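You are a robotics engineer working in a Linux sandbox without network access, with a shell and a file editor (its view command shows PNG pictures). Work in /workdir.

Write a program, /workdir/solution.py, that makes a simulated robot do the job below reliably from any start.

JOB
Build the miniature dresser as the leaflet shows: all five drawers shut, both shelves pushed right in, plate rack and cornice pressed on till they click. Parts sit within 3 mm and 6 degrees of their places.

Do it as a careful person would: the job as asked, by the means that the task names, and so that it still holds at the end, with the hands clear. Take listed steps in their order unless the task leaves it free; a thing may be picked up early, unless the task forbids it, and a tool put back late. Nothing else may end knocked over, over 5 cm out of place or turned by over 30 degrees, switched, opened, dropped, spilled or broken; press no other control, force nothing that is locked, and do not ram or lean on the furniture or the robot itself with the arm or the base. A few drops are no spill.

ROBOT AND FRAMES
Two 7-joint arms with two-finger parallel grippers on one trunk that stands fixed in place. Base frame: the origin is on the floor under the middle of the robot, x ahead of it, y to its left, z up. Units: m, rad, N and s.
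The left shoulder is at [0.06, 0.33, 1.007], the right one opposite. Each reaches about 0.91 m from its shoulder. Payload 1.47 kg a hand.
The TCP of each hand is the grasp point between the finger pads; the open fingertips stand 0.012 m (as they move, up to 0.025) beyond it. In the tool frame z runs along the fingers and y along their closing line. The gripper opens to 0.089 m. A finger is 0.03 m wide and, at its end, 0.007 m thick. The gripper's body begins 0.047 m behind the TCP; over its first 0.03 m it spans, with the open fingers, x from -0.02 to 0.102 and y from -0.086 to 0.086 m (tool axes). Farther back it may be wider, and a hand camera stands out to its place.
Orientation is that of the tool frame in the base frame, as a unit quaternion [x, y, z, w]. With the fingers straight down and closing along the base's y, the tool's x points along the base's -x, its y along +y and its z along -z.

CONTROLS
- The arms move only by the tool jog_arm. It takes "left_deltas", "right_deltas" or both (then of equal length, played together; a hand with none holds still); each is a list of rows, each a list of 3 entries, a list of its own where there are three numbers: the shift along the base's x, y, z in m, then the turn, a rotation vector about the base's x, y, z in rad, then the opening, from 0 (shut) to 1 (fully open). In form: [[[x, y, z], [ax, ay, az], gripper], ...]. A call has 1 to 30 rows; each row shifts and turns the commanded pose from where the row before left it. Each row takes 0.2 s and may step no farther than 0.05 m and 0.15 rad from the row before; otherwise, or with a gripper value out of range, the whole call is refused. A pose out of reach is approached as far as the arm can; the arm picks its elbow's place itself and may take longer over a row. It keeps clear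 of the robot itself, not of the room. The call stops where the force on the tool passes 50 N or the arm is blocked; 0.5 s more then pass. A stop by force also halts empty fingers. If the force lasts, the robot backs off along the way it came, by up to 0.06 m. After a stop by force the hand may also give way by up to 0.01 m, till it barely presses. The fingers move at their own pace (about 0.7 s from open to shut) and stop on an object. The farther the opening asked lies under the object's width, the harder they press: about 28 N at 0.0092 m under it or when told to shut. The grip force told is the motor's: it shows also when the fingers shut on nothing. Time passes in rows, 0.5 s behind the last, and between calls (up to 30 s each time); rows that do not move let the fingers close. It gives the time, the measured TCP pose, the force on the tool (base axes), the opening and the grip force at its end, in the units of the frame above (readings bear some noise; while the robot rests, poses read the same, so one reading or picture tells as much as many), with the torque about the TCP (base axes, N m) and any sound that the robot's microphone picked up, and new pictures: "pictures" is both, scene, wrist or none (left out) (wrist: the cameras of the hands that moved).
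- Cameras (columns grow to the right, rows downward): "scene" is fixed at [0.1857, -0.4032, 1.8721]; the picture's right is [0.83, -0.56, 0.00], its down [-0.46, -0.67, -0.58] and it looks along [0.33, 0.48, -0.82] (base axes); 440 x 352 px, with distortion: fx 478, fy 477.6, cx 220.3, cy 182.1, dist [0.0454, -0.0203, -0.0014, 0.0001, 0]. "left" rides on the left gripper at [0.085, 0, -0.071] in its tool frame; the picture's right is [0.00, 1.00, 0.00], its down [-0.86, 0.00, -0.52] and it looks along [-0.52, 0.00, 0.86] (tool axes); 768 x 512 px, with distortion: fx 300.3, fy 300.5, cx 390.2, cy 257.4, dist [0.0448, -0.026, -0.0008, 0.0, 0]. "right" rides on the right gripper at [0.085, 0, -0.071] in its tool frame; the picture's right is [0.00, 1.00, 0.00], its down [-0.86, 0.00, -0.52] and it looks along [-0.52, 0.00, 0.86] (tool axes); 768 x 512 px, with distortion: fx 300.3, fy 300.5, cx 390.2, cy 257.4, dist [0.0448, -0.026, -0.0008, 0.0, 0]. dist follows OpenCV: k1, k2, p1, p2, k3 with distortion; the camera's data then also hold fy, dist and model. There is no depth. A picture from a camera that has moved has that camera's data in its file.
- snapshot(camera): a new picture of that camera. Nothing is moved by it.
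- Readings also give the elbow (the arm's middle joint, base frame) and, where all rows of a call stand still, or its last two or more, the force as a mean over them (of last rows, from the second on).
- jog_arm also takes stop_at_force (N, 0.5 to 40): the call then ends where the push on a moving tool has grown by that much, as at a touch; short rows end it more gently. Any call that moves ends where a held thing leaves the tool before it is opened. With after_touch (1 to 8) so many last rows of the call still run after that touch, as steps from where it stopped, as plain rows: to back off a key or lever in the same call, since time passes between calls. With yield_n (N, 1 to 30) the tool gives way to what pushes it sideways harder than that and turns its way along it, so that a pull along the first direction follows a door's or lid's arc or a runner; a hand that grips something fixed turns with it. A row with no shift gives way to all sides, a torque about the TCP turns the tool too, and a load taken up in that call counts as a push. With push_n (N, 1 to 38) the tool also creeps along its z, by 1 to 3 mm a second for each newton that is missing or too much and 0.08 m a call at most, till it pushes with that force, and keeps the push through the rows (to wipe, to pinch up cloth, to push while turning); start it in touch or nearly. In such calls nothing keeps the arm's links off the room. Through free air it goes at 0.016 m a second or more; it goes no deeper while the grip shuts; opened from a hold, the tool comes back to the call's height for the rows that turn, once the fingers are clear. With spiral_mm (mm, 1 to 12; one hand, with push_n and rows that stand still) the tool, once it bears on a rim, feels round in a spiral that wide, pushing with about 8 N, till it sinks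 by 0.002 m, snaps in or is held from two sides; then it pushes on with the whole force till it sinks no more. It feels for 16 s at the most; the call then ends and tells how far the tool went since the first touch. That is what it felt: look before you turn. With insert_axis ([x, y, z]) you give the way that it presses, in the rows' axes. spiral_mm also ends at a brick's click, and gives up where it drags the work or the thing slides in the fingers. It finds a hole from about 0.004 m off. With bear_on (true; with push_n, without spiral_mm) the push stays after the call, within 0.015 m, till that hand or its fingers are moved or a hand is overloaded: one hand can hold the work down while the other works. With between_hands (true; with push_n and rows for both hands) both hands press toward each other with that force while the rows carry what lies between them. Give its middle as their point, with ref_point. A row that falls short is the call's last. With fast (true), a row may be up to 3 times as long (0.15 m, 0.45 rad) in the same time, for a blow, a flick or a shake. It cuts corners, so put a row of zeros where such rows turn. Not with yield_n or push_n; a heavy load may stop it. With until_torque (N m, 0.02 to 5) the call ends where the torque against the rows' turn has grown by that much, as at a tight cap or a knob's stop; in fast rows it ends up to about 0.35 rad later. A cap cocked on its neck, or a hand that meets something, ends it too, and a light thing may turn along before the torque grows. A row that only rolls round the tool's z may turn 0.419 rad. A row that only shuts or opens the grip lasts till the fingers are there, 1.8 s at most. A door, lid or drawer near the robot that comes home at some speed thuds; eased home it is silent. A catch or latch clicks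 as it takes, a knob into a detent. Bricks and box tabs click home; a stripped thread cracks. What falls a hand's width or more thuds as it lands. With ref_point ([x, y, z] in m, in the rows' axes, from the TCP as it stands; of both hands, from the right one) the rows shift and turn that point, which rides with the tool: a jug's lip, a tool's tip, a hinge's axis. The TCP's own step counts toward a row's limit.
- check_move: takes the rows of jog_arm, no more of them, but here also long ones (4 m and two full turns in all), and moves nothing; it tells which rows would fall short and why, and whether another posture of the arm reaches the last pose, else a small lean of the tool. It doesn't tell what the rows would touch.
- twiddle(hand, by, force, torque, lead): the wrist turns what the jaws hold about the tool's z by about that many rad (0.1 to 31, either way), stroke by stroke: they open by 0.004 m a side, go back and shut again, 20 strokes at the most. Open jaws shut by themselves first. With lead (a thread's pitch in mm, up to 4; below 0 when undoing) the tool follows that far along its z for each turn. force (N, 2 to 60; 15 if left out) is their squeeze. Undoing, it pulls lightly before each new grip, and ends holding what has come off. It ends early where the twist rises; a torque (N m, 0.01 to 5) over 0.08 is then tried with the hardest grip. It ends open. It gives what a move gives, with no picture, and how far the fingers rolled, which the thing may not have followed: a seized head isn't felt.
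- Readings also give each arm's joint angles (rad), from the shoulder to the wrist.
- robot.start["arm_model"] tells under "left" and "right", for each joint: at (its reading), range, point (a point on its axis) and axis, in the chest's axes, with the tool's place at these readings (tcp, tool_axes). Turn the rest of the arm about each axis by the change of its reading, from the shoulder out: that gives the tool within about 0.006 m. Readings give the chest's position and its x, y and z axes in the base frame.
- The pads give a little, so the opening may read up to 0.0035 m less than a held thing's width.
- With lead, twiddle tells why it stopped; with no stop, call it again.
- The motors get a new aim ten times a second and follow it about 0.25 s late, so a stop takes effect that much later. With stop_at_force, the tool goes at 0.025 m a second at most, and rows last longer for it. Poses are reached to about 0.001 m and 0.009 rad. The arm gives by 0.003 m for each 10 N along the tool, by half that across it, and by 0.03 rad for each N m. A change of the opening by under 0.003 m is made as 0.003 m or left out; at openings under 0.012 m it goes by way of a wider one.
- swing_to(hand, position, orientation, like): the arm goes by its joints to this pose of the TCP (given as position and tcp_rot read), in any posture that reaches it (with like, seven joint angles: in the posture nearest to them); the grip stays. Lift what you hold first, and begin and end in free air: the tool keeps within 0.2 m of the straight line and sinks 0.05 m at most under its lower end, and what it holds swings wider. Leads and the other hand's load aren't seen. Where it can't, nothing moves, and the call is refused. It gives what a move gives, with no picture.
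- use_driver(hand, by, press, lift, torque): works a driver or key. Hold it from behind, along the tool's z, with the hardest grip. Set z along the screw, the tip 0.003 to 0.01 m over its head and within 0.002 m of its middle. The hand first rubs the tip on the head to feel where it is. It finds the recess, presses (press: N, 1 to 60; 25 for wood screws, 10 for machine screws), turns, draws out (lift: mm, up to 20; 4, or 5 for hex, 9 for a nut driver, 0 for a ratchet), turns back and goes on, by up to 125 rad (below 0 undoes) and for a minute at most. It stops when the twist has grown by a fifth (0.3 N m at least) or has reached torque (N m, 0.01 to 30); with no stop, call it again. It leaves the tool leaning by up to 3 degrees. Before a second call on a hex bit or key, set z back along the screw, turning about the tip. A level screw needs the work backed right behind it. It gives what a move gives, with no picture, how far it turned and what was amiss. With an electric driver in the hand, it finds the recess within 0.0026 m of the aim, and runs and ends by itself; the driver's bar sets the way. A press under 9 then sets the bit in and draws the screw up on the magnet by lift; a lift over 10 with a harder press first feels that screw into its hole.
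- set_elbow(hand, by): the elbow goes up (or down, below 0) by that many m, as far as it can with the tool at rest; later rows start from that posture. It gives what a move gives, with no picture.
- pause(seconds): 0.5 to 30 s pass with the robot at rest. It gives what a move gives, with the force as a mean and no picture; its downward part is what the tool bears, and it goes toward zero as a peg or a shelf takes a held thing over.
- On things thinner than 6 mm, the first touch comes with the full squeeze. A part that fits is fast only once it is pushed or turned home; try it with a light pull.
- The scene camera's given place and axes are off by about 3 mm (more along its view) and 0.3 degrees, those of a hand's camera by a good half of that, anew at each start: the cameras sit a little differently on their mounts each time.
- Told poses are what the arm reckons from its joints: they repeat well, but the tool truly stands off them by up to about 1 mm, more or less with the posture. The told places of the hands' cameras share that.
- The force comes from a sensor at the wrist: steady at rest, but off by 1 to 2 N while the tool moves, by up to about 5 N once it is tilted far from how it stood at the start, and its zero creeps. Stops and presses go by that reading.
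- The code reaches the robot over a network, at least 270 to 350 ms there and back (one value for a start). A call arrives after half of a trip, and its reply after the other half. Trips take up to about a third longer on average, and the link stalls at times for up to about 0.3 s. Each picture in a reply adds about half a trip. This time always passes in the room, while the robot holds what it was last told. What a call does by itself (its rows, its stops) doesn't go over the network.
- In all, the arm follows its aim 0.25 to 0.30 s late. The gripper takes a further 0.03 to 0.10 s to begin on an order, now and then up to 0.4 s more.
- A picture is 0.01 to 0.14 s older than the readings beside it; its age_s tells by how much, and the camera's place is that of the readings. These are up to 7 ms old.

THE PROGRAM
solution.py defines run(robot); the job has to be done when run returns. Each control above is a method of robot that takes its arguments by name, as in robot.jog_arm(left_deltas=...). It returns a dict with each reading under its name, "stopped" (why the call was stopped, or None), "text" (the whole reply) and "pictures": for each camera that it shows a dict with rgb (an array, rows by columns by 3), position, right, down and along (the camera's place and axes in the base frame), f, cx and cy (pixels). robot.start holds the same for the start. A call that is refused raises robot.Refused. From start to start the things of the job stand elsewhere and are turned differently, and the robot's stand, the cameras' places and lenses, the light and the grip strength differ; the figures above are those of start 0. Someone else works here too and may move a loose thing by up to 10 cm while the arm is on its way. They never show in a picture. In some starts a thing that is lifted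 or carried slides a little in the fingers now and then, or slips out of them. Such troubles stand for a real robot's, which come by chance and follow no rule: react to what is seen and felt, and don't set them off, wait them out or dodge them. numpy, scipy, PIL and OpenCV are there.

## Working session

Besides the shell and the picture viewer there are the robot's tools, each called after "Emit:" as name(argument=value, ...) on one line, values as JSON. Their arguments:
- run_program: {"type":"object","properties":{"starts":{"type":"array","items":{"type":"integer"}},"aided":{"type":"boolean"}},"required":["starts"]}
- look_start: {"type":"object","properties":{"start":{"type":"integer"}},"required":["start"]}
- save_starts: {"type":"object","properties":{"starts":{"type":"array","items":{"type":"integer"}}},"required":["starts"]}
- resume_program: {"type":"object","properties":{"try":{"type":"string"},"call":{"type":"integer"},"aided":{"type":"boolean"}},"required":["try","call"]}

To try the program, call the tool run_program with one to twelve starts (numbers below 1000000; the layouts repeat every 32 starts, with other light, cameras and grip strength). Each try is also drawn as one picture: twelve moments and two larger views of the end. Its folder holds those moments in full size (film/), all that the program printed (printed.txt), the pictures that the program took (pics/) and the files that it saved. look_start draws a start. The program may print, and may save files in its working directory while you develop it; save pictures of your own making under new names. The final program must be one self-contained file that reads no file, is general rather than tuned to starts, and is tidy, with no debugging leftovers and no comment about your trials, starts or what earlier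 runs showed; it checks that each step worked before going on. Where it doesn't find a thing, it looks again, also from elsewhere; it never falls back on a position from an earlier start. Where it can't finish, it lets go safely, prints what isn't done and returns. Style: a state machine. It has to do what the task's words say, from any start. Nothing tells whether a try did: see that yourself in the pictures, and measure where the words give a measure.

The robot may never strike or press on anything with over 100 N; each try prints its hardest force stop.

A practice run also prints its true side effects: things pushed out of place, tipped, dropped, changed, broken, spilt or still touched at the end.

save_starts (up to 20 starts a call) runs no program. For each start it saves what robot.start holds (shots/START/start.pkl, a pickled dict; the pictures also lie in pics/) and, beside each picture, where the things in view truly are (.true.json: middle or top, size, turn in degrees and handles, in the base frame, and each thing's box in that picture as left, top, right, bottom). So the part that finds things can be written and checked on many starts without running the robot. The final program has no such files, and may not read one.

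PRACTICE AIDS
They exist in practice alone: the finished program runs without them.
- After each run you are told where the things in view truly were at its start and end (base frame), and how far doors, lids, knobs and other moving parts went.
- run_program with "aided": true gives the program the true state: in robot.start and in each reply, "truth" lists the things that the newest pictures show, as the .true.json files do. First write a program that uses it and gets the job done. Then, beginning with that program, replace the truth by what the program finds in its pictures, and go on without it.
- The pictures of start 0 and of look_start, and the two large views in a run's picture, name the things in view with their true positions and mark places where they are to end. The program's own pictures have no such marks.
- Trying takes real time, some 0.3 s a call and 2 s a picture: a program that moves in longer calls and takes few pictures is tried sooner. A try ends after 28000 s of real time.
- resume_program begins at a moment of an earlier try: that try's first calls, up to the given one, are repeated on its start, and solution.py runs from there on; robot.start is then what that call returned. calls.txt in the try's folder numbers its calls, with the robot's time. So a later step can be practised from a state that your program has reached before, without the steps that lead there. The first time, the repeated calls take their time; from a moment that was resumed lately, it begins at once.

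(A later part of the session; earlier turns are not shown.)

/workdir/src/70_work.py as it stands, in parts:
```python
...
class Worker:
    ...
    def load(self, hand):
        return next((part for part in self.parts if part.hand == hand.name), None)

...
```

```bash
cd /workdir; cat src/60_rig.py src/65_plan.py
```

```text
# ---------------------------------------------------------------- the robot

class Trouble(Exception):
    """A step didn't go as it should."""


class Hand:
    """One arm with its gripper and its camera, as last read."""

    RADII = np.array([0.08, 0.1, 0.07, 0.07, 0.09, 0.065, 0.06, 0.06, 0.06, 0.075, 0.06])

    def __init__(self, name, start):
        self.name, self.arm = name, Arm(start["arm_model"][name], start["chest position"])
        self.asked, self.mount = OPEN, MOUNT
        self.read(start)

    def read(self, reply):
        name = self.name
        if name + "_position" in reply:
            self.T = pose(reply[name + "_position"], Rotation.from_quat(reply[name + "_tcp_rot"]).as_matrix())
            self.q, self.width = np.array(reply[name + "_joint angles"]), reply[name + "_gripper_width"]
            self.force = np.array(reply.get(name + "_mean force", reply[name + "_ft_force"]))

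    def links(self, q):
        """For rows of joint angles: the centres of the balls that cover the arm, and the tool's poses."""
        arm = self.arm
        R, elbow, wrist, tool = arm.frames(q)
        shoulder = np.broadcast_to(arm.shoulder, elbow.shape)
        return np.stack([shoulder - 0.15 * EZ, shoulder, *(shoulder + R[2] @ (arm.upper * (0, 0, s)) for s in (0.4, 0.7)), elbow,
                         *(elbow + R[3] @ (arm.fore * (x, 0, s)) for x, s in ((0.8, 0.22), (1, 0.42), (1, 0.6), (1, 0.8))),
                         wrist, wrist + R[5] @ (arm.hand * (0.6, 0, 0))], 1), tool

    def blocks(self, q=None, width=None):
        """The arm and the hand as an obstacle, as they stand or in the given posture."""
        centres, tool = self.links(self.q if q is None else q)
        blades, rest = hand_blocks(round((self.width if width is None else width) / MM))
        return (blades + rest).at(self.T if q is None else tool[0]) + Blocks(
            (pose(centre), (0, 0, 0), radius) for centre, radius in zip(centres[0], self.RADII))

    def screens(self):
        """What of the arm and the hand can hide things."""
        centres = self.links(self.q)[0][0]
        blades, rest = hand_blocks(round(self.width / MM))
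        rods = [Blocks.rod(centres[a], centres[b], 0.05) for a, b in ((1, 4), (5, 9), (9, 10))]
        return sum(rods, (blades + rest).at(self.T, 0.8 * MM))


class Rig:
    """Talks to the robot and keeps its readings."""

    def __init__(self, robot):
        self.robot = robot
        self.left, self.right = self.hands = Hand("left", robot.start), Hand("right", robot.start)
        self.reply = robot.start

    def other(self, hand):
        return self.right if hand is self.left else self.left

    def call(self, control, **arguments):
        try:
            self.reply = getattr(self.robot, control)(**arguments)
        except self.robot.Refused as refusal:
            raise Trouble(f"the robot refused a move ({refusal})") from None
        for hand in self.hands:
            hand.read(self.reply)
        return self.reply.get("stopped")

    def rows(self, hand, rows, **options):
        """Plays rows of a shift and a turn. Tells why the robot stopped short, if it did."""
        rows = [[list(map(float, step)), list(map(float, spin_by)), min(1.0, float(hand.asked / OPEN))] for step, spin_by in rows]
        for start in range(0, len(rows), 30):
            stopped = self.call("jog_arm", **{hand.name + "_deltas": rows[start:start + 30]}, **options)
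            if stopped:
                return stopped
        return None

    def jog(self, hand, poses, pace=0.015, **options):
        """Moves the tool straight from pose to pose, and lets it come to rest."""
        rows, last = [], hand.T
        for T in poses:
            step, spin_by = T[:3, 3] - last[:3, 3], rotvec(T @ inv(last))
            count = int(np.ceil(max(np.linalg.norm(step) / pace, np.linalg.norm(spin_by) / min(0.13, 10 * pace), 1e-3)))
            rows += [(step / count, spin_by / count)] * count
            last = T
        return self.rows(hand, rows + [(np.zeros(3), np.zeros(3))], **options)

    def grip(self, hand, width):
        hand.asked = min(OPEN, width)
        return self.rows(hand, [(np.zeros(3), np.zeros(3))] * 2)

    def swing(self, hand, q, T=None):
        T = hand.arm.tool(q) if T is None else T
        return self.call("swing_to", hand=hand.name, position=T[:3, 3].tolist(),
                         orientation=Rotation.from_matrix(T[:3, :3]).as_quat().tolist(), like=q.tolist())

    def view_of(self, picture, hand=None):
        told = pose(picture["position"], Rotation.from_matrix(
            np.column_stack([picture["right"], picture["down"], picture["along"]])).as_matrix())
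        tools = {each.name: each.T for each in self.hands}
        if hand:
            tools[hand.name] = hand.T = told @ inv(MOUNT)
        screens = self.left.screens() + self.right.screens()
        return View(picture, hand.T @ hand.mount if hand else told, tools, screens)

    def snap(self, hand):
        self.call("snapshot", camera=hand.name)
        return self.view_of(self.reply["pictures"][hand.name], hand)

    def calibrate(self, hand, picture):
        """Finds where the camera truly sits from where it shows the fingers. Tells whether it did."""
        fingers, view = Thing(finger_outline(hand.width), np.eye(4)), View(picture, MOUNT)
        search(fingers, [view], spread(7, 0), count=3000)
        refine([fingers], [view], [spread(3, 0)], priors=[np.eye(4)])
        hand.mount = inv(fingers.T) @ MOUNT
        return support(fingers, [view]) > 0.6


# ---------------------------------------------------------------- postures and ways

JOINT_WEIGHTS = np.array([1.2, 1.5, 1.0, 1.0, 0.6, 0.6, 0.4])


def between(poses, step=0.02, angle=0.15):
    """The poses, with more put in on the straight ways between them."""
    found = [poses[0]]
    for A, B in zip(poses, poses[1:]):
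        count = int(np.ceil(max(*np.divide(gap(A, B), (step, angle)), 1e-3)))
        found += [blend(A, B, (i + 1) / count) for i in range(count)]
    return np.array(found)


def joint_distance(a, b):
    return np.linalg.norm((a - b) * JOINT_WEIGHTS, axis=-1)


class Planner:
    """Finds postures and free ways for one hand, opened so far and with this load, among obstacles."""

    HAND = np.array([(0, 0, -0.02), (0, 0, -0.1), (0.09, 0, -0.085)]), np.array([0.05, 0.06, 0.035])

    def __init__(self, hand, obstacles, width, load=None):
        self.hand, self.arm, self.obstacles, self.load = hand, hand.arm, obstacles, load
        self.centres, self.radii = hand_balls(round(width / MM))
        if load:
            self.centres = np.vstack([self.centres, apply(load.T, load.kind.balls[0])])
            self.radii = np.concatenate([self.radii, load.kind.balls[1]])

    def hand_gap(self, poses, enough=0.03):
        return self.obstacles.clearance(placed(np.asarray(poses), self.centres), self.radii, enough)

    def arm_gap(self, q):
        centres, tools = self.hand.links(q)
        radii = self.hand.RADII
        own = np.linalg.norm(placed(tools, self.HAND[0])[:, :, None] - centres[:, None, :9], axis=3) - radii[:9] - self.HAND[1][:, None]
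        folded = np.linalg.norm(centres[:, 8:, None] - centres[:, None, :3], axis=3) - radii[:3] - radii[8:, None]
        return np.min([self.obstacles.clearance(centres[:, 2:], radii[2:]), own.min((1, 2)) + 0.005, folded.min((1, 2))], 0)

    def postures(self, poses, starts=None):
        """The postures at the first pose from which the tool can be led through the others.

        Gives each at the first pose and at the last, with a cost that grows near limits and obstacles.
        """
        q = self.arm.postures(poses[0], 4 * DEG) if starts is None else np.atleast_2d(starts)
        q = q[self.arm.slack(q) > 0.06]
        q = q[self.arm_gap(q) > 0] if len(q) else q
        if not len(q):
            return q, q, np.zeros(0)
        track, ok = self.arm.follow(q, between(poses, 0.04, 0.25))
        flat = track.reshape(-1, 7)
        J = self.arm.jacobian(flat)[0] * np.array([3, 3, 3, 1, 1, 1])[:, None]
        slack, room, agility = (values.reshape(len(q), -1).min(1) for values in (
            self.arm.slack(flat), self.arm_gap(flat), np.linalg.svd(J, compute_uv=False)[:, -1]))
        ok &= (slack > 0.06) & (room > 0) & (agility > 0.04)
        cost = 7 * np.maximum(0, 0.4 - slack) + 40 * np.maximum(0, 0.04 - room) + 10 * np.maximum(0, 0.25 - agility)
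        return q[ok], track[ok, -1], cost[ok]

    def best(self, poses, near=None):
        """The best posture at the first pose, the one that it leads to, and its cost; or None."""
        first, last, cost = self.postures(poses)
        if not len(cost):
            return None
        cost = cost + 0.6 * joint_distance(first, self.hand.q if near is None else near)
        return first[cost.argmin()], last[cost.argmin()], cost.min()

    def route(self, goal, allowed=None):
        """The postures to swing through to the goal, or None. Allowed may rule out some tool poses."""
        ends = np.array([self.hand.q, goal])
        hand_margin = np.minimum(0.02, self.hand_gap(self.arm.frames(ends)[3]) - 1 * MM)
        arm_margin = np.minimum(0.015, self.arm_gap(ends) - 2 * MM)

        def clear(q):
            tools = self.arm.frames(q)[3]
            away = np.maximum(0, joint_distance(q[:, None], ends) - 0.1)
            good = (self.arm.slack(q) > min(0.03, self.arm.slack(ends).min() - 0.01))
            good &= self.arm_gap(q) > np.minimum(0.015, (arm_margin + 0.03 * away).min(1))
            if allowed:
                good &= allowed(tools) | (away.min(1) == 0)
            if good.any():
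                good[good] = self.hand_gap(tools[good]) > np.minimum(0.02, (hand_margin + 0.04 * away[good]).min(1))
            return good

        def free(a, b):
            line = np.linspace(a, b, int(joint_distance(a, b) / 0.025) + 3)
            return clear(line[2::5]).all() and clear(line).all()

        random, nodes, known = np.random.default_rng(1), ends, {}
        for scatter in (0, 0.12, 0.25, 0.5, 0.8, 1.2):
            if scatter:
                along = np.clip(random.uniform(-0.15, 1.15, (250, 1)), 0, 1)
                more = ends[0] + along * (ends[1] - ends[0]) + random.normal(0, scatter, (250, 7)) / JOINT_WEIGHTS * 0.7
                nodes = np.vstack([nodes, more[clear(more)][:50]])
            cost = joint_distance(nodes[:, None], nodes) + 0.3
            for (a, b), is_free in known.items():
                cost[a, b] = cost[b, a] = cost[a, b] if is_free else 0
            for _ in range(120):
                before = dijkstra(cost, indices=1, return_predecessors=True)[1]
                if before[0] < 0:
                    break
                path = [0]
                while path[-1] != 1:
                    path.append(before[path[-1]])
                for a, b in zip(path, path[1:]):
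                    if (a, b) not in known:
                        known[a, b] = known[b, a] = free(nodes[a], nodes[b])
                    if not known[a, b]:
                        cost[a, b] = cost[b, a] = 0
                        break
                else:
                    return [q for a, b in zip(path, path[1:]) for q in self.swings(nodes[a], nodes[b])]
        return None

    def swings(self, a, b):
        """Splits a way so that in each swing the tool keeps near a straight line."""
        places = self.arm.frames(np.linspace(a, b, 13))[3][:, :3, 3]
        stray = np.linalg.norm(places - np.linspace(places[0], places[-1], 13), axis=1).max()
        if stray < 0.1 and places[:, 2].min() > places[(0, -1), 2].min() - 0.025:
            return [b]
        return self.swings(a, (a + b) / 2) + self.swings((a + b) / 2, b)
```

```bash
cd /workdir; cat src/70_work.py dev/x_lib.py dev/x1.py dev/core.py dev/build.sh dev/vv.py
```

```text
# ---------------------------------------------------------------- moving about and looking

class Part(Thing):
    def __init__(self, kind, T):
        super().__init__(kind.shape, T, name=kind.name)
        self.kind, self.slot, self.home = kind, None, False


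class Worker:
    """Knows where things are, moves the hands among them and looks at them."""

    def __init__(self, robot):
        self.rig = Rig(robot)
        self.hands = self.rig.hands
        self.parts, self.bench, self.leaflet, self.room, self.parking = [], None, None, STAND, {}

    def furnish(self, bench, leaflet):
        self.bench, self.leaflet = Part(BENCH, bench), Part(LEAFLET, leaflet)
        self.room = STAND + (BENCH.blocks + HOLDERS + SURROUNDINGS).at(bench) + LEAFLET.blocks.at(leaflet, 3 * MM)
        for hand, side in zip(self.hands, (1, -1)):
            planner = Planner(hand, self.room, OPEN)
            spots = [pose((0.36, y * side, 1.12), axes(-EZ, level(yaw * DEG))) for y in (0.3, 0.25) for yaw in range(0, 360, 45)]
            self.parking[hand] = min(filter(None, (planner.best([T]) for T in spots)), key=lambda found: found[2])[0]

    def holder(self, part):
        return next((hand for hand in self.hands if hand.name == part.hand), None)

    def load(self, hand):
        return next((part for part in self.parts if part.hand == hand.name), None)

    def where(self, part):
        return self.holder(part).T @ part.T if part.hand else part.T

    def things(self, skip=()):
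        return sum((part.kind.blocks.at(self.where(part)) for part in self.parts if part not in skip), self.room)

    def planner(self, hand, width=None, skip=(), load=None, other="parked", extra=Blocks()):
        """A planner for this hand. The other arm counts as parked, as it stands, or not at all."""
        load, mate = load or self.load(hand), self.rig.other(hand)
        obstacles = self.things([self.load(hand), *skip]) + extra
        if other == "standing" or (other == "parked" and self.load(mate) and self.load(mate) not in skip):
            obstacles += mate.blocks()
        elif other == "parked":
            obstacles += mate.blocks(self.parking[mate], OPEN)
        return Planner(hand, obstacles, hand.width if width is None else width, load)

    def over_table(self, points, inset):
        spot = apply(inv(self.bench.T), points)
        return ((spot > BENCH.shape.low + inset) & (spot < BENCH.shape.high - inset))[..., :2].all(-1)

    def travel(self, hand, q, T=None, then=None):
        """Swings the hand to a posture. The other arm makes way if it is too near that, or the one then to follow."""
        mate, load = self.rig.other(hand), self.load(hand)
        if joint_distance(hand.q, q) < 0.02:
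            return
        beside = Planner(hand, mate.blocks(), hand.width, load)
        ahead = np.linspace(q, q if then is None else then, 4)
        crowded = min(beside.arm_gap(ahead).min() + 0.01, beside.hand_gap(hand.arm.frames(ahead)[3]).min()) < 0.012

        def kept_safe(tools):
            spot = placed(tools, load.T[None, :3, 3])[:, 0]
            return self.over_table(spot, 0.02) & (spot[:, 2] < TABLE_TOP + 0.32)
        way = None if crowded else self.planner(hand, other="standing").route(q, load and kept_safe)
        if way is None and not self.load(mate) and joint_distance(mate.q, self.parking[mate]) > 0.3:
            self.swing_along(mate, self.planner(mate, other="standing").route(self.parking[mate]))
        planner = self.planner(hand, other="standing")
        self.swing_along(hand, way or (load and planner.route(q, kept_safe)) or planner.route(q), T)

    def swing_along(self, hand, way, T=None):
        if way is None:
            raise Trouble(f"the {hand.name} arm has no free way")
        for q in way:
            self.check(hand, self.rig.swing(hand, q, T if q is way[-1] else None))

    def check(self, hand, stopped):
        if stopped:
            raise Trouble(f"the {hand.name} arm was stopped ({stopped})")

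    def jog(self, hand, poses, pace=0.015, **options):
        self.check(hand, self.rig.jog(hand, poses, pace, **options))

    def park(self, hand):
        if joint_distance(hand.q, self.parking[hand]) > 0.3:
            self.travel(hand, self.parking[hand])

    def vantage(self, hand, points, sights, other="parked", skip=()):
        """The best posture for a look at the points, as (cost, posture, tool pose), or None.

        Each sight is a heading, a downward slope, a distance and a cost.
        """
        planner, middle = self.planner(hand, OPEN, other=other), np.mean(points, 0)
        screens = self.things([part for part in self.parts if part in skip])
        if other == "standing":
            screens += self.rig.other(hand).screens()
        options = []
        for azimuth, slope, distance, cost in sights:
            ray = level(azimuth) * np.cos(slope) - EZ * np.sin(slope)
            eye = middle - ray * distance
            hidden = screens.hides(eye, points + 2 * MM * -ray).mean()
            for roll in (0, 45, -45, 90, -90, 135, -135, 180):
                camera = pose(eye, axes(ray, level(azimuth) + EZ)) @ turn(EZ * roll * DEG) @ turn(-EX * 9 * DEG)
                options.append((cost + 8 * hidden + abs(roll) / 400, camera @ inv(hand.mount)))
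        options.sort(key=lambda option: option[0])
        room = planner.hand_gap([T for _, T in options])
        best = None
        for cost, T in [option for option, free in zip(options, room) if free > 0.02][:120]:
            if best and cost + 0.7 > best[0]:
                break
            found = planner.best([T])
            if found and (not best or cost + 0.5 * found[2] < best[0]):
                best = cost + 0.5 * found[2], found[0], T
        return best

    def look(self, hands, points, sights, other="parked", skip=()):
        """Takes a picture of the points with the best placed of these hands; None if neither gets there."""
        found = [(spot, hand) for hand in hands if (spot := self.vantage(hand, points, sights, other, skip))]
        if not found:
            return None
        (_, q, T), hand = min(found, key=lambda item: item[0][0])
        if hand.asked < OPEN:
            self.rig.grip(hand, OPEN)
        self.travel(hand, q, T)
        return self.rig.snap(hand)


import pickle,time
np.set_printoptions(precision=4,suppress=True,linewidth=170)
KINDS={'dresser base':BASE,'wide dresser drawer':WIDE,'small dresser drawer':SMALL,'plate rack':RACK,'dresser shelf':SHELF,'dresser cornice':CORNICE}
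def true_pose(t):
    k=KINDS[t['name']]; T=upright(*t['centre'],t['yaw']*DEG)
    if t['tilt']>45: T=T@turn(EX*t['tilt']*DEG)
    return T@pose(-k.shape.centre)
def true_parts(rep):
    tr=rep['truth']; tr=tr['things'] if isinstance(tr,dict) else tr
    return [Part(KINDS[t['name']],true_pose(t)) for t in tr if t['name'] in KINDS]
def dump(view,name,w=None,n=[0]):
    n[0]+=1
    d=dict(rgb=view.rgb,camera=view.camera,tools=view.tools,screens=view.screens.rows)
    if w: d['parts']=[(p.name,p.T.copy(),p.hand) for p in w.parts]
    pickle.dump(d,open(f'v{n[0]:03d}_{name}.pkl','wb'))
_init=View.__init__
def _i(self,picture,*a,**k): _init(self,picture,*a,**k); self.rgb=picture['rgb']
View.__init__=_i
def brief(w,tag=''):
    r=w.rig.reply; print(tag,'t=%.1f'%r['time'],r.get('stopped'),{k:v for k,v in r.items() if 'sound' in k or 'heard' in k},[(h.force.round(1).tolist(),h.width) for h in w.hands])
def begin(robot,dx,dy):
    w=Worker(robot)
    for h in w.hands: w.rig.calibrate(h,robot.start['pictures'][h.name])
    b=upright(0.48+dx,0.56+dy,0.73,0); w.furnish(b,b@LEAFLET_NEAR)
    w.parts=true_parts(robot.start); return w
def fit(w,things,views,spreads,wob=None,coarse=None):
    if coarse is not None:
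        for t in things: search(t,views,coarse,w.parts)
    d=refine(things,views,spreads,w.parts,wobble=wob); return d
def find_grip(w,hand,part,ok,cost,goals=(),extra=Blocks()):
    T=w.where(part); G=[g for g in part.kind.grips if ok(g)]; G.sort(key=cost)
    out=[]
    for g in G:
        P=T@g.T; pre=P@shift(z=-0.045)
        if w.planner(hand,g.opening,[part]).hand_gap([P,pre]).min()<1.5*MM or w.planner(hand,g.width,[part]).hand_gap([P]).min()<1.2*MM: continue
        f=w.planner(hand,g.opening,[part]).best([pre,P,moved(P,EZ*0.04)])
        if not f: continue
        tot=cost(g)+f[2]
        held=Part(part.kind,inv(g.T)); good=True
        for poses,gap_needed in goals:
            PP=[X@g.T for X in poses]
            if w.planner(hand,g.width+6*MM,[part],extra=extra).hand_gap(PP).min()<gap_needed: good=False; break
            f2=w.planner(hand,g.width,[part],extra=extra).best(PP,f[1])
            if not f2: good=False; break
            tot+=f2[2]
        if good: out.append((tot,g,f))
        if len(out)>=6: break
    return min(out,key=lambda o:o[0]) if out else None
def pick(w,hand,part,g,f,lift=0.04):
    rig=w.rig; rig.grip(hand,g.opening)
    w.travel(hand,f[0],part.T@g.T@shift(z=-0.045),f[1])
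    v=rig.snap(hand); T0=part.T.copy(); fit(w,[part],[v],[spread((3,3,0.5),(0.3,0.3,3))],coarse=spread((3,3,0),(0,0,2))); dump(v,'pre',w)
    print('pre fit',offset(T0,part.T)*1000,round(support(part,[v],w.parts),2))
    P=part.T@g.T; w.jog(hand,[P@shift(z=-0.035),P],0.01)
    rig.grip(hand,0); brief(w,'closed')
    part.T=inv(hand.T)@part.T; part.hand=hand.name
    w.jog(hand,[moved(hand.T,EZ*lift)],0.01)
    v=rig.snap(hand); T0=part.T.copy(); d=fit(w,[part],[v],[spread(2,3)],coarse=spread(2,2)); dump(v,'held',w)
    print('in hand',offset(T0,part.T)*1000,round(support(part,[v],w.parts),2),d*1000)
def carry(w,hand,part,poses):
    PP=[X@inv(part.T) for X in poses]; f=w.planner(hand).best(PP); w.travel(hand,f[0],PP[0],f[1])
def release(w,hand,part,extra=8*MM):
    w.rig.grip(hand,hand.width+extra); part.T=hand.T@part.T; part.hand=None
def align(w,hand,part,target,goal,eye=None):
    for i in range(4):
        views=[w.rig.snap(hand)]+([w.rig.snap(eye)] if eye else [])
        d=fit(w,[part,target],views,[spread(1.5,1.5),spread(1.5,(0.4,0.4,1.5))],0.5*MM,coarse=spread(1.5,1) if i==0 else None)
        for v in views: dump(v,'align',w)
        e=offset(target.T@goal,w.where(part)); print('align',e*1000,[round(support(t,views,w.parts),2) for t in(part,target)],d[0]*1000)
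        if np.abs(e[:3]).max()<0.35*MM and np.abs(e[3:]).max()<0.008: return
        w.jog(hand,[target.T@goal@inv(part.T)],0.005)
def show_truth(w,names):
    rep=w.rig.robot.snapshot(camera='scene'); tr=rep['truth']; tr=tr['things'] if isinstance(tr,dict) else tr
    for t in tr:
        if any(n in t['name'] for n in names): print('   truth',t['name'],t['centre'],t['yaw'],t['tilt'])
def run(robot):
    w=begin(robot,0,0); rig=w.rig; L,R=w.hands
    base=next(p for p in w.parts if p.kind is BASE); corn=next(p for p in w.parts if p.kind is CORNICE)
    site=upright(0.63,0.125,0.73,-90*DEG)
    t=time.time()
    o=find_grip(w,L,base,lambda g:(base.T@g.T)[2,2]<-0.95,lambda g:2*(1-g.share)+30*g.lever,[([moved(site,EZ*0.04),site],1*MM)]) 
    print('plan',time.time()-t,o[0]); pick(w,L,base,o[1],o[2])
    carry(w,L,base,[moved(site,EZ*0.04),site]); brief(w,'carried')
    w.jog(L,[moved(site,EZ*0.003)@inv(base.T)],0.01)
    rig.jog(L,[moved(site,-EZ*0.003)@inv(base.T)],0.002,stop_at_force=3); print(rig.reply['text'][:900]); release(w,L,base,0.02)
    w.jog(L,[L.T@shift(z=-0.06)]); brief(w,'placed')
    show_truth(w,['base'])
    wides=[p for p in w.parts if p.kind is WIDE]; smalls=[p for p in w.parts if p.kind is SMALL]
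    for part,x,z,mode in [(wides[0],-30.75,14.4,0),(wides[1],30.75,14.4,1),(smalls[0],0,44.4,0)]:
        seat=shift(x*MM,-22.3*MM,z*MM); out=shift(y=-0.052); deep=shift(y=-0.021)
        t=time.time()
        o=find_grip(w,L,part,lambda g:g.axis==0 and (part.T@g.T)[2,2]<-0.8 and g.T[1,0]<0 and g.T[1,3]<0.012,lambda g:2*(1-g.share),[([base.T@seat@shift(y=-0.06),base.T@seat@deep],1*MM)])
        print('plan',time.time()-t,o and (o[0],o[1].T[:3,3],o[1].T[:3,2],o[1].share)); pick(w,L,part,o[1],o[2])
        carry(w,L,part,[moved(base.T@seat@shift(y=-0.06),EZ*0.03),base.T@seat@out,base.T@seat@deep])
        w.jog(L,[base.T@seat@out@inv(part.T)],0.01)
        pts=apply(base.T@seat,box(-.03,.03,-.02,0,0,.026))
        align(w,L,part,base,seat@out)
        if mode==0:
            v=w.look([R],pts,[(a*DEG,s*DEG,0.2,abs(a-55)/40+abs(s-20)/30) for a in range(20,90,10) for s in(15,25,35)],'standing',[part,base])
            align(w,L,part,base,seat@out,R)
        for d in (-0.042,-0.032,-0.021):
            rig.jog(L,[base.T@seat@shift(y=d)@inv(part.T)],0.002,stop_at_force=6); brief(w,'in %.3f'%d)
        release(w,L,part,8*MM); w.jog(L,[moved(L.T,EZ*0.06)]); show_truth(w,['base',part.name.split()[0]])
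        rig.grip(L,0)
        knob=base.T@seat@shift(0,-0.0063,part.shape.high[2]/2)
        Rm=base.T[:3,:3]@axes((0,0.5,-0.866),EX)
        opts=[pose(knob[:3,3]-EZ*0.0,Rm)@turn(EZ*fl)@shift(z=-0.025) for fl in(0,np.pi)]
        # the middle of the tips' edge meets the knob
        Rm=base.T[:3,:3]@axes((0,0,-1),EY)
        opts=[pose(knob[:3,3]-EZ*0.004-base.T[:3,1]*0.007,Rm)@turn(EZ*fl)@shift(z=-0.0235) for fl in(0,np.pi)]
        way=lambda T:[moved(T,-base.T[:3,1]*0.03+EZ*0.04),moved(T,-base.T[:3,1]*0.03),T]
        print('push gaps',[w.planner(L,0,[part]).hand_gap(way(T)) for T in opts])
        f,T=min([(f,T) for T in opts if (f:=w.planner(L,0,[part]).best(way(T)))],key=lambda o:o[0][2])
        w.travel(L,f[0],way(T)[0]); w.jog(L,way(T)[1:2])
        for d in (-0.012,-0.004,-0.001,0.001,0.003):
            rig.jog(L,[moved(T,base.T[:3,1]*d)],0.002,stop_at_force=8); brief(w,'push %.3f'%d); dump(rig.snap(R),'push',w)
        w.jog(L,[moved(L.T,-base.T[:3,1]*0.01),way(T)[0]]); part.T=base.T@seat
        show_truth(w,['base',part.name.split()[0]])
import pickle,glob,sys,time,json
for _f in sorted(glob.glob('/workdir/src/[1-9]*.py')): exec(compile(open(_f).read(),_f,'exec'))
np.set_printoptions(precision=4,suppress=True,linewidth=170)
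def cam_of(p): return pose(p['position'],Rotation.from_matrix(np.column_stack([p['right'],p['down'],p['along']])).as_matrix())
def sheet(ims,cols,out='/workdir/dev/v/a.png'):
    ims=list(ims)
    while len(ims)%cols: ims.append(ims[0]*0)
    cv2.imwrite(out,np.vstack([np.hstack(ims[i:i+cols]) for i in range(0,len(ims),cols)])[...,::-1])
def overlay(view,things,size=(760,400),pad=15,gamma=1.0,full=False,others=()):
    U=[Trace(t,view,[o for o in [*things,*others] if o is not t],5000).uv for t in things]
    U=np.vstack(U); H,W=view.image.shape[:2]
    if full or len(U)==0: lo,hi=np.array([0,0]),np.array([W,H])
    else: lo=np.clip(U.min(0)-pad,0,[W-8,H-8]).astype(int); hi=np.clip(U.max(0)+pad,8,[W,H]).astype(int)
    sc=min(size[0]/(hi[0]-lo[0]),size[1]/(hi[1]-lo[1]))
    im=(255*(np.clip(view.image,0,255)/255)**gamma).astype(np.uint8)
    im=cv2.resize(im[lo[1]:hi[1],lo[0]:hi[0]],None,fx=sc,fy=sc,interpolation=cv2.INTER_CUBIC)
    for u in (U-lo+0.5)*sc-0.5: cv2.circle(im,(int(u[0]*16),int(u[1]*16)),13,(255,0,0),-1,cv2.LINE_AA,4)
    im=np.ascontiguousarray(im[::-1,::-1])
    o=np.zeros((size[1],size[0],3),np.uint8); o[:im.shape[0],:im.shape[1]]=im[:size[1],:size[0]]
    return o
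#!/bin/bash
# build.sh [extra files...] : concatenates the sources into solution.py
cd /workdir; cat src/*.py "$@" > solution.py; python3 -m py_compile solution.py && wc -l solution.py
exec(open('/workdir/dev/core.py').read())
K={k.name:k for k in (BASE,WIDE,SMALL,RACK,SHELF,CORNICE)}
PIC=dict(f=300.3,fy=300.5,cx=390.2,cy=257.4,dist=np.array([0.0448,-0.026,-0.0008,0,0]))
def loadv(f):
    d=pickle.load(open(f,'rb')); v=View({**PIC,'rgb':d['rgb']},d['camera'],d['tools'],Blocks(d['screens'])); parts=[]
    for n,T,h in d.get('parts',[]):
        p=Part(K[n],T); p.hand=h; parts.append(p)
    v.rgb=d['rgb']
    return v,parts
if __name__=='__main__':
    ims=[]; args=[a for a in sys.argv[1:] if not a.startswith('-')]
    for f in args:
        v,parts=loadv(f); im=overlay(v,parts,(768,512),full=True,gamma=0.8) if parts and '-raw' not in sys.argv else np.ascontiguousarray(v.rgb[::-1,::-1])
        cv2.putText(im,f.split('/')[-1],(3,14),0,0.5,(255,255,0),1); ims.append(im)
    if len(ims)>4: sheet([cv2.resize(i,None,fx=0.66,fy=0.66,interpolation=cv2.INTER_AREA) for i in ims],3)
    else: sheet(ims,2)
```

View /workdir/start0/pics/000_scene.png

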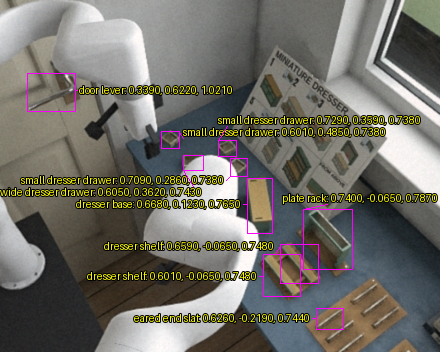

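```bash
cd /workdir; ls runs runs/009 runs/009/* | head -80; cat runs/009/printed.txt | cut -c1-400; ls shots/0 shots/0/pics; python3 -c "
import json;d=json.load(open('shots/0/pics/000_scene.true.json'))
print(json.dumps(d)[:3000])"
```

```text
runs:
002_start1
004_start0
005_start19
006_start0
007_start0
008_start0
009_start0
shots/0:
pics
start.pkl

shots/0/pics:
000_left.json
000_left.png
000_left.true.json
000_right.json
000_right.png
000_right.true.json
000_scene.json
000_scene.png
000_scene.true.json
{"time_s": 0.0, "things": [{"name": "dresser base", "centre": [0.668, 0.123, 0.765], "size": [0.136, 0.051, 0.07], "yaw": 61.0, "tilt": 0, "foot_top_z": [0.73, 0.8], "box": [247, 178, 272, 233]}, {"name": "small dresser drawer", "centre": [0.601, 0.485, 0.738], "size": [0.037, 0.049, 0.016], "yaw": 13.0, "tilt": 0, "foot_top_z": [0.73, 0.746], "box": [161, 131, 179, 148]}, {"name": "small dresser drawer", "centre": [0.729, 0.359, 0.738], "size": [0.037, 0.049, 0.016], "yaw": 89.0, "tilt": 0, "foot_top_z": [0.73, 0.746], "box": [218, 140, 236, 156]}, {"name": "small dresser drawer", "centre": [0.709, 0.286, 0.738], "size": [0.037, 0.049, 0.016], "yaw": -167.0, "tilt": 0, "foot_top_z": [0.73, 0.746], "box": [230, 158, 247, 176]}, {"name": "wide dresser drawer", "centre": [0.605, 0.362, 0.743], "size": [0.058, 0.049, 0.026], "yaw": -33.0, "tilt": 0, "foot_top_z": [0.73, 0.756], "box": [183, 155, 203, 170]}, {"name": "wide dresser drawer", "centre": [0.586, 0.257, 0.743], "size": [0.058, 0.049, 0.026], "yaw": 56.0, "tilt": 0, "foot_top_z": [0.73, 0.756]}, {"name": "dresser shelf", "centre": [0.601, -0.065, 0.748], "size": [0.121, 0.024, 0.011], "yaw": -90.0, "tilt": 0, "foot_top_z": [0.743, 0.754], "box": [263, 254, 300, 296]}, {"name": "dresser shelf", "centre": [0.659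, -0.065, 0.748], "size": [0.121, 0.024, 0.011], "yaw": -90.0, "tilt": 0, "foot_top_z": [0.743, 0.754], "box": [280, 244, 318, 283]}, {"name": "plate rack", "centre": [0.74, -0.065, 0.787], "size": [0.128, 0.028, 0.102], "yaw": -90.0, "tilt": 0, "foot_top_z": [0.736, 0.838], "box": [303, 209, 352, 269]}, {"name": "dresser cornice", "centre": [0.52, 0.06, 0.739], "size": [0.14, 0.034, 0.019], "yaw": 96.0, "tilt": 0, "foot_top_z": [0.73, 0.749]}, {"name": "door lever", "centre": [0.339, 0.622, 1.021], "handles": [[0.308, 0.544, 1.022]], "moves": "turns", "axis": [0.0, -1.0, 0.0], "pivot": [0.378, 0.602, 1.02], "now": -0.0, "shut_open": [0.0, 40.0], "box": [27, 73, 75, 111]}, {"name": "eared end slat", "centre": [0.626, -0.219, 0.744], "size": [0.003, 0.08, 0.019], "yaw": -90.0, "tilt": 0, "foot_top_z": [0.735, 0.754], "box": [316, 308, 343, 329]}]}ls: cannot access 'runs/009': No such file or directory
ls: cannot access 'runs/009/*': No such file or directory
cat: runs/009/printed.txt: No such file or directory
```

```bash
cd /workdir; ls runs/009_start0 runs/009_start0/film runs/009_start0/pics | head -90; cat runs/009_start0/printed.txt | cut -c1-600; ls dev/v
```

```text
runs/009_start0:
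calls.txt
film
film.png
pics
printed.txt
solution.py
v001_pre.pkl
v002_held.pkl
v003_pre.pkl
v004_held.pkl
v005_align.pkl
v006_align.pkl
v007_align.pkl
v008_align.pkl
v009_align.pkl
v010_align.pkl
v011_push.pkl
v012_push.pkl
v013_push.pkl
v014_push.pkl
v015_push.pkl

runs/009_start0/film:
00_0s.png
01_11s.png
02_24s.png
03_26s.png
04_38s.png
05_50s.png
06_63s.png
07_75s.png
08_87s.png
09_92s.png
10_103s.png
11_106s.png

runs/009_start0/pics:
000_left.json
000_left.png
000_right.json
000_right.png
000_scene.json
000_scene.png
005_left.json
005_left.png
010_left.json
010_left.png
018_scene.json
018_scene.png
023_left.json
023_left.png
028_left.json
028_left.png
034_left.json
034_left.png
037_left.json
037_left.png
039_left.json
039_left.png
042_left.json
042_left.png
047_right.json
047_right.png
048_left.json
048_left.png
049_right.json
049_right.png
057_scene.json
057_scene.png
067_right.json
067_right.png
070_right.json
070_right.png
072_right.json
072_right.png
074_right.json
074_right.png
077_right.json
077_right.png
079_scene.json
079_scene.png
plan 0.9107263088226318 3.1075372079907853
pre fit [-0.2485 -0.0974 -0.5269  0.1183  1.5211 -5.4676] 0.87
closed t=12.9 None {} [([0.1, -0.3, -0.2], 0.0507), ([-0.1, -0.1, -0.0], 0.0888)]
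in hand [-0.2219  0.6602  0.5358 -0.5804 -0.239   2.5258] 0.94 [[0.0493 0.0747 0.0399 1.2227 0.4443 0.6282]]
carried t=19.0 None {} [([-0.3, 0.1, -1.7], 0.0507), ([0.0, -0.2, -0.1], 0.0888)]
time: 22.6
left_position: [0.6299, 0.1225, 0.8025]
left_tcp_rot: [0.703, -0.7, -0.09, -0.089]
left_ft_force: [0.2, -0.2, -0.3]
left_ft_torque: [0.09, 0.01, 0.02]
left_gripper_width: 0.0507
left_gripper_force: 27.8
left_joint angles: [0.597, 0.738, -0.227, 1.48, -0.093, 1.045, -1.094]
left_elbow: [0.2609, 0.2079, 1.1888]
right_position: [0.3813, -0.0886, 1.0912]
right_tcp_rot: [0.0, 1.0, 0.0, 0.0]
right_ft_force: [-0.1, -0.2, -0.1]
right_ft_torque: [0.03, -0.01, 0.0]
right_gripper_width: 0.0888
right_gripper_force: 0.1
right_joint angles: [0.782, -0.258, -0.117, 1.953, -0.031, 1.447, -2.47]
right_elbow: [0.0469, -0.3519, 1.3041]
left joints allow a turn about the tool's z of: [2.269, -4.712]
chest position: [0.0001, -0.0001, 1.0071]
chest axes: [[1.0, 0.0, 0.0], [0.0, 1.0, 0.0], [0.0, 0.0, 1.0]]
stopped in row 4 (left hand): the force on the tool changed by as much as was asked; the comma
placed t=26.0 None {} [([-0.2, 0.0, -0.4], 0.0708), ([0.0, -0.2, 0.0], 0.0888)]
   truth dresser base [0.63, 0.125, 0.765] -90.0 0
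plan 2.9965062141418457 (np.float64(2.3920952887191036), array([ 0.    , -0.0025,  0.0273]), array([ 0.    ,  0.2588, -0.9659]), np.float64(0.31919642857142855))
pre fit [ 0.5666 -0.147  -0.1779  3.702  -0.983  -0.7927] 0.88
closed t=40.1 None {} [([-0.1, -0.0, -0.4], 0.0576), ([0.0, -0.2, -0.2], 0.0888)]
in hand [ -0.3664  -0.1106   0.616  -13.8138   2.8115  -1.9448] 0.8 [[0.0767 0.1631 0.0753 1.8566 2.5249 3.6975]]
align [  0.0429  -0.6892  -0.1479 -23.3343 -12.5913 -12.4593] [np.float64(0.79), np.float64(0.91)] [0.4727 0.4921 0.4697 2.1527 2.4725 3.4581]
align [ 0.5373  0.6208  0.0498 -9.6492 -2.6192  3.5478] [np.float64(0.79), np.float64(0.92)] [0.4725 0.4917 0.4694 2.1769 2.4566 3.3965]
align [-0.4337  0.5037 -0.1173  5.6554 -2.6151 -7.0678] [np.float64(0.78), np.float64(0.88)] [0.473  0.4927 0.4693 2.1932 2.5498 3.6662]
align [ 0.2055 -0.5143 -0.1427 -3.626   3.2235  8.2045] [np.float64(0.79), np.float64(0.88)] [0.4727 0.4922 0.4694 2.2202 2.5125 3.5549]
align [-0.1861 -0.164  -0.3068  0.3299  6.2641  1.5339] [np.float64(0.34), np.float64(0.46)] [0.3582 0.372  0.3529 2.0947 2.3498 3.2574]
in -0.042 t=69.4 None {} [([0.2, 0.0, -0.7], 0.0576), ([1.9, 0.0, 1.2], 0.0888)]
in -0.032 t=71.6 None {} [([-1.1, -0.2, 1.9], 0.0576), ([1.8, -0.1, 1.1], 0.0888)]
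in -0.021 t=73.8 stopped in row 7 (left hand): the force on the tool changed by as much as was asked; the commanded pose now lies on the row's line, as far along as the tool got {} [([0.9, 0.1, 0.1], 0.0576), ([1.7, -0.1, 1.2], 0.0888)]
   truth dresser base [0.631, 0.125, 0.765] -90.0 0
   truth wide dresser drawer [0.602, 0.155, 0.757] -90.0 3
   truth wide dresser drawer [0.586, 0.257, 0.743] 56.0 0
push gaps [array([ 0.0262,  0.0101, -0.0136]), array([ 0.0262,  0.0101, -0.0136])]
push -0.012 t=95.1 None {} [([-0.5, -0.1, 0.5], 0.0), ([-0.5, -0.2, -0.2], 0.0888)]
push -0.004 t=97.5 None {} [([-1.2, -0.9, 2.2], 0.0), ([-0.4, -0.1, -0.2], 0.0888)]
push -0.001 t=99.4 None {} [([-2.4, 0.4, 3.7], 0.0), ([-0.4, -0.2, -0.3], 0.0888)]
push 0.001 t=101.2 None {} [([-2.0, 0.7, 3.7], 0.0), ([-0.5, 0.0, -0.2], 0.0888)]
push 0.003 t=103.1 stopped in row 3 (left hand): the force on the tool changed by as much as was asked; the commanded pose now lies on the row's line, as far along as the tool got {} [([-0.2, -0.2, -0.2], 0.0), ([-0.5, 0.1, -0.2], 0.0888)]
   truth dresser base [0.642, 0.125, 0.765] -92.0 0
   truth wide dresser drawer [0.63, 0.157, 0.757] -92.0 0
   truth wide dresser drawer [0.586, 0.257, 0.743] 56.0 0
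plan 0.784304141998291 None
Traceback (most recent call last):
  File "solution.py", line 1242, in run
    print('plan',time.time()-t,o and (o[0],o[1].T[:3,3],o[1].T[:3,2],o[1].share)); pick(w,L,part,o[1],o[2])
                                                                                                 ~^^^
TypeError: 'NoneType' object is not subscriptable
a.png
b.png
c.png
d.png
m0.png
m1.png
m2.png
m3.png
```

View /workdir/runs/009_start0/film.png

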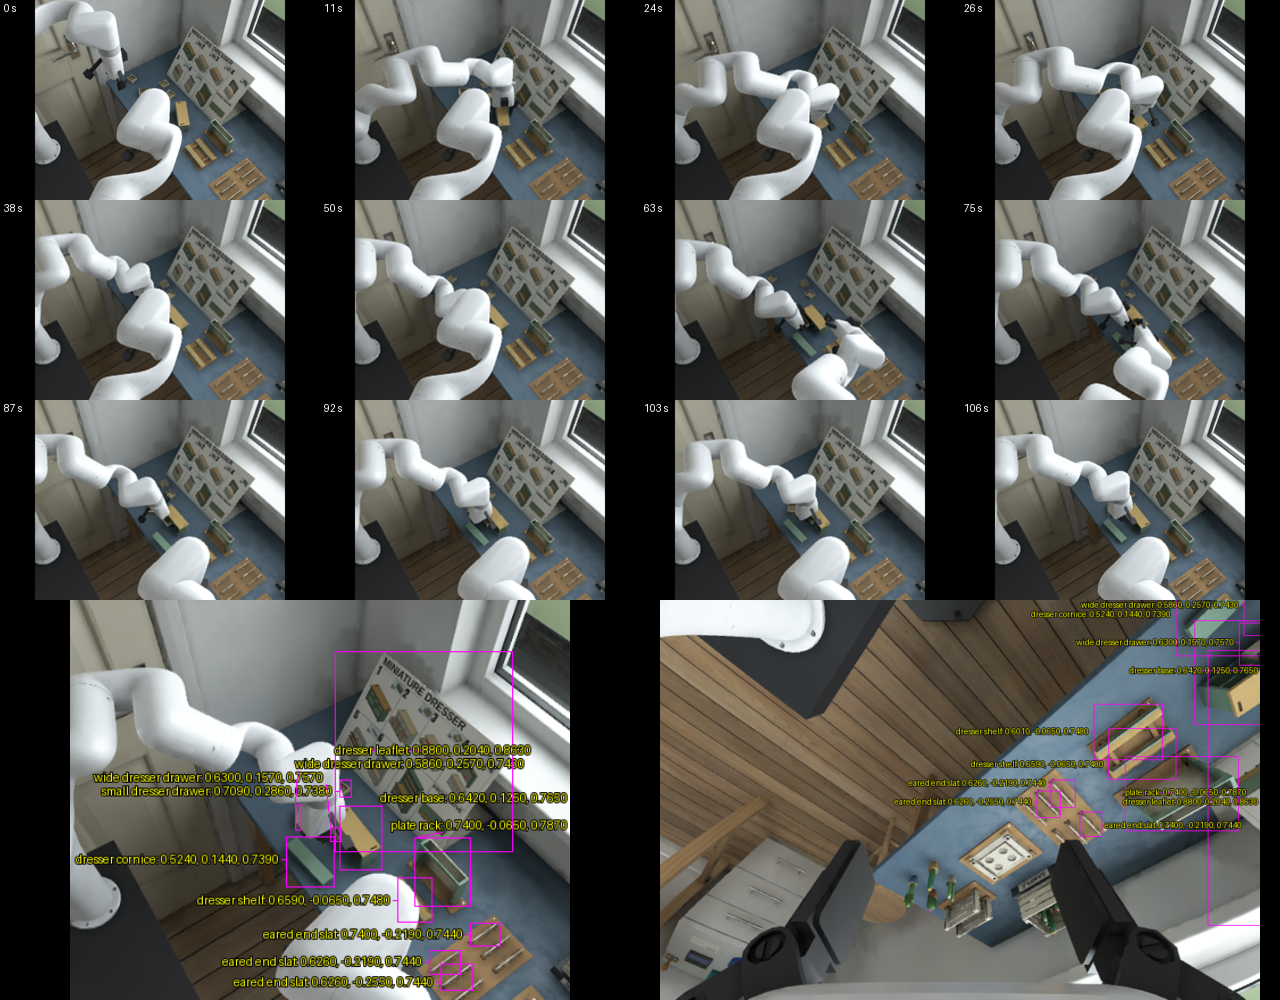

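```bash
cd /workdir; python3 dev/vv.py -raw runs/009_start0/v003_pre.pkl runs/009_start0/v008_align.pkl runs/009_start0/v011_push.pkl runs/009_start0/v015_push.pkl; cat runs/009_start0/calls.txt | cut -c1-150 | head -90
```

```text
1 2.5 s jog_arm
2 5.6 s swing_to
3 8.6 s swing_to
4 8.9 s snapshot
5 11.2 s jog_arm
6 12.9 s jog_arm
7 14.9 s jog_arm
8 15.2 s snapshot
9 19.0 s swing_to
10 20.9 s jog_arm
11 22.6 s jog_arm
12 24.1 s jog_arm
13 26.0 s jog_arm
14 26.3 s snapshot
15 30.7 s jog_arm
16 32.5 s swing_to
17 35.0 s swing_to
18 35.3 s snapshot
19 38.4 s jog_arm
20 40.1 s jog_arm
21 42.1 s jog_arm
22 42.5 s snapshot
23 44.8 s swing_to
24 46.6 s swing_to
25 47.9 s swing_to
26 49.8 s jog_arm
27 50.0 s snapshot
28 51.6 s jog_arm
29 51.9 s snapshot
30 53.4 s jog_arm
31 53.7 s snapshot
32 55.3 s jog_arm
33 55.6 s snapshot
34 57.1 s jog_arm
35 63.3 s swing_to
36 65.4 s swing_to
37 65.7 s snapshot
38 66.2 s snapshot
39 66.7 s snapshot
40 69.4 s jog_arm
41 71.6 s jog_arm
42 73.8 s jog_arm
43 75.3 s jog_arm
44 77.3 s jog_arm
45 77.6 s snapshot
46 79.5 s jog_arm
47 81.7 s swing_to
48 86.9 s swing_to
49 88.7 s swing_to
50 90.6 s swing_to
51 92.3 s jog_arm
52 95.1 s jog_arm
53 95.5 s snapshot
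54 97.5 s jog_arm
55 97.8 s snapshot
56 99.4 s jog_arm
57 99.7 s snapshot
58 101.2 s jog_arm
59 101.5 s snapshot
60 103.1 s jog_arm
61 103.4 s snapshot
62 105.7 s jog_arm
63 106.0 s snapshot
```

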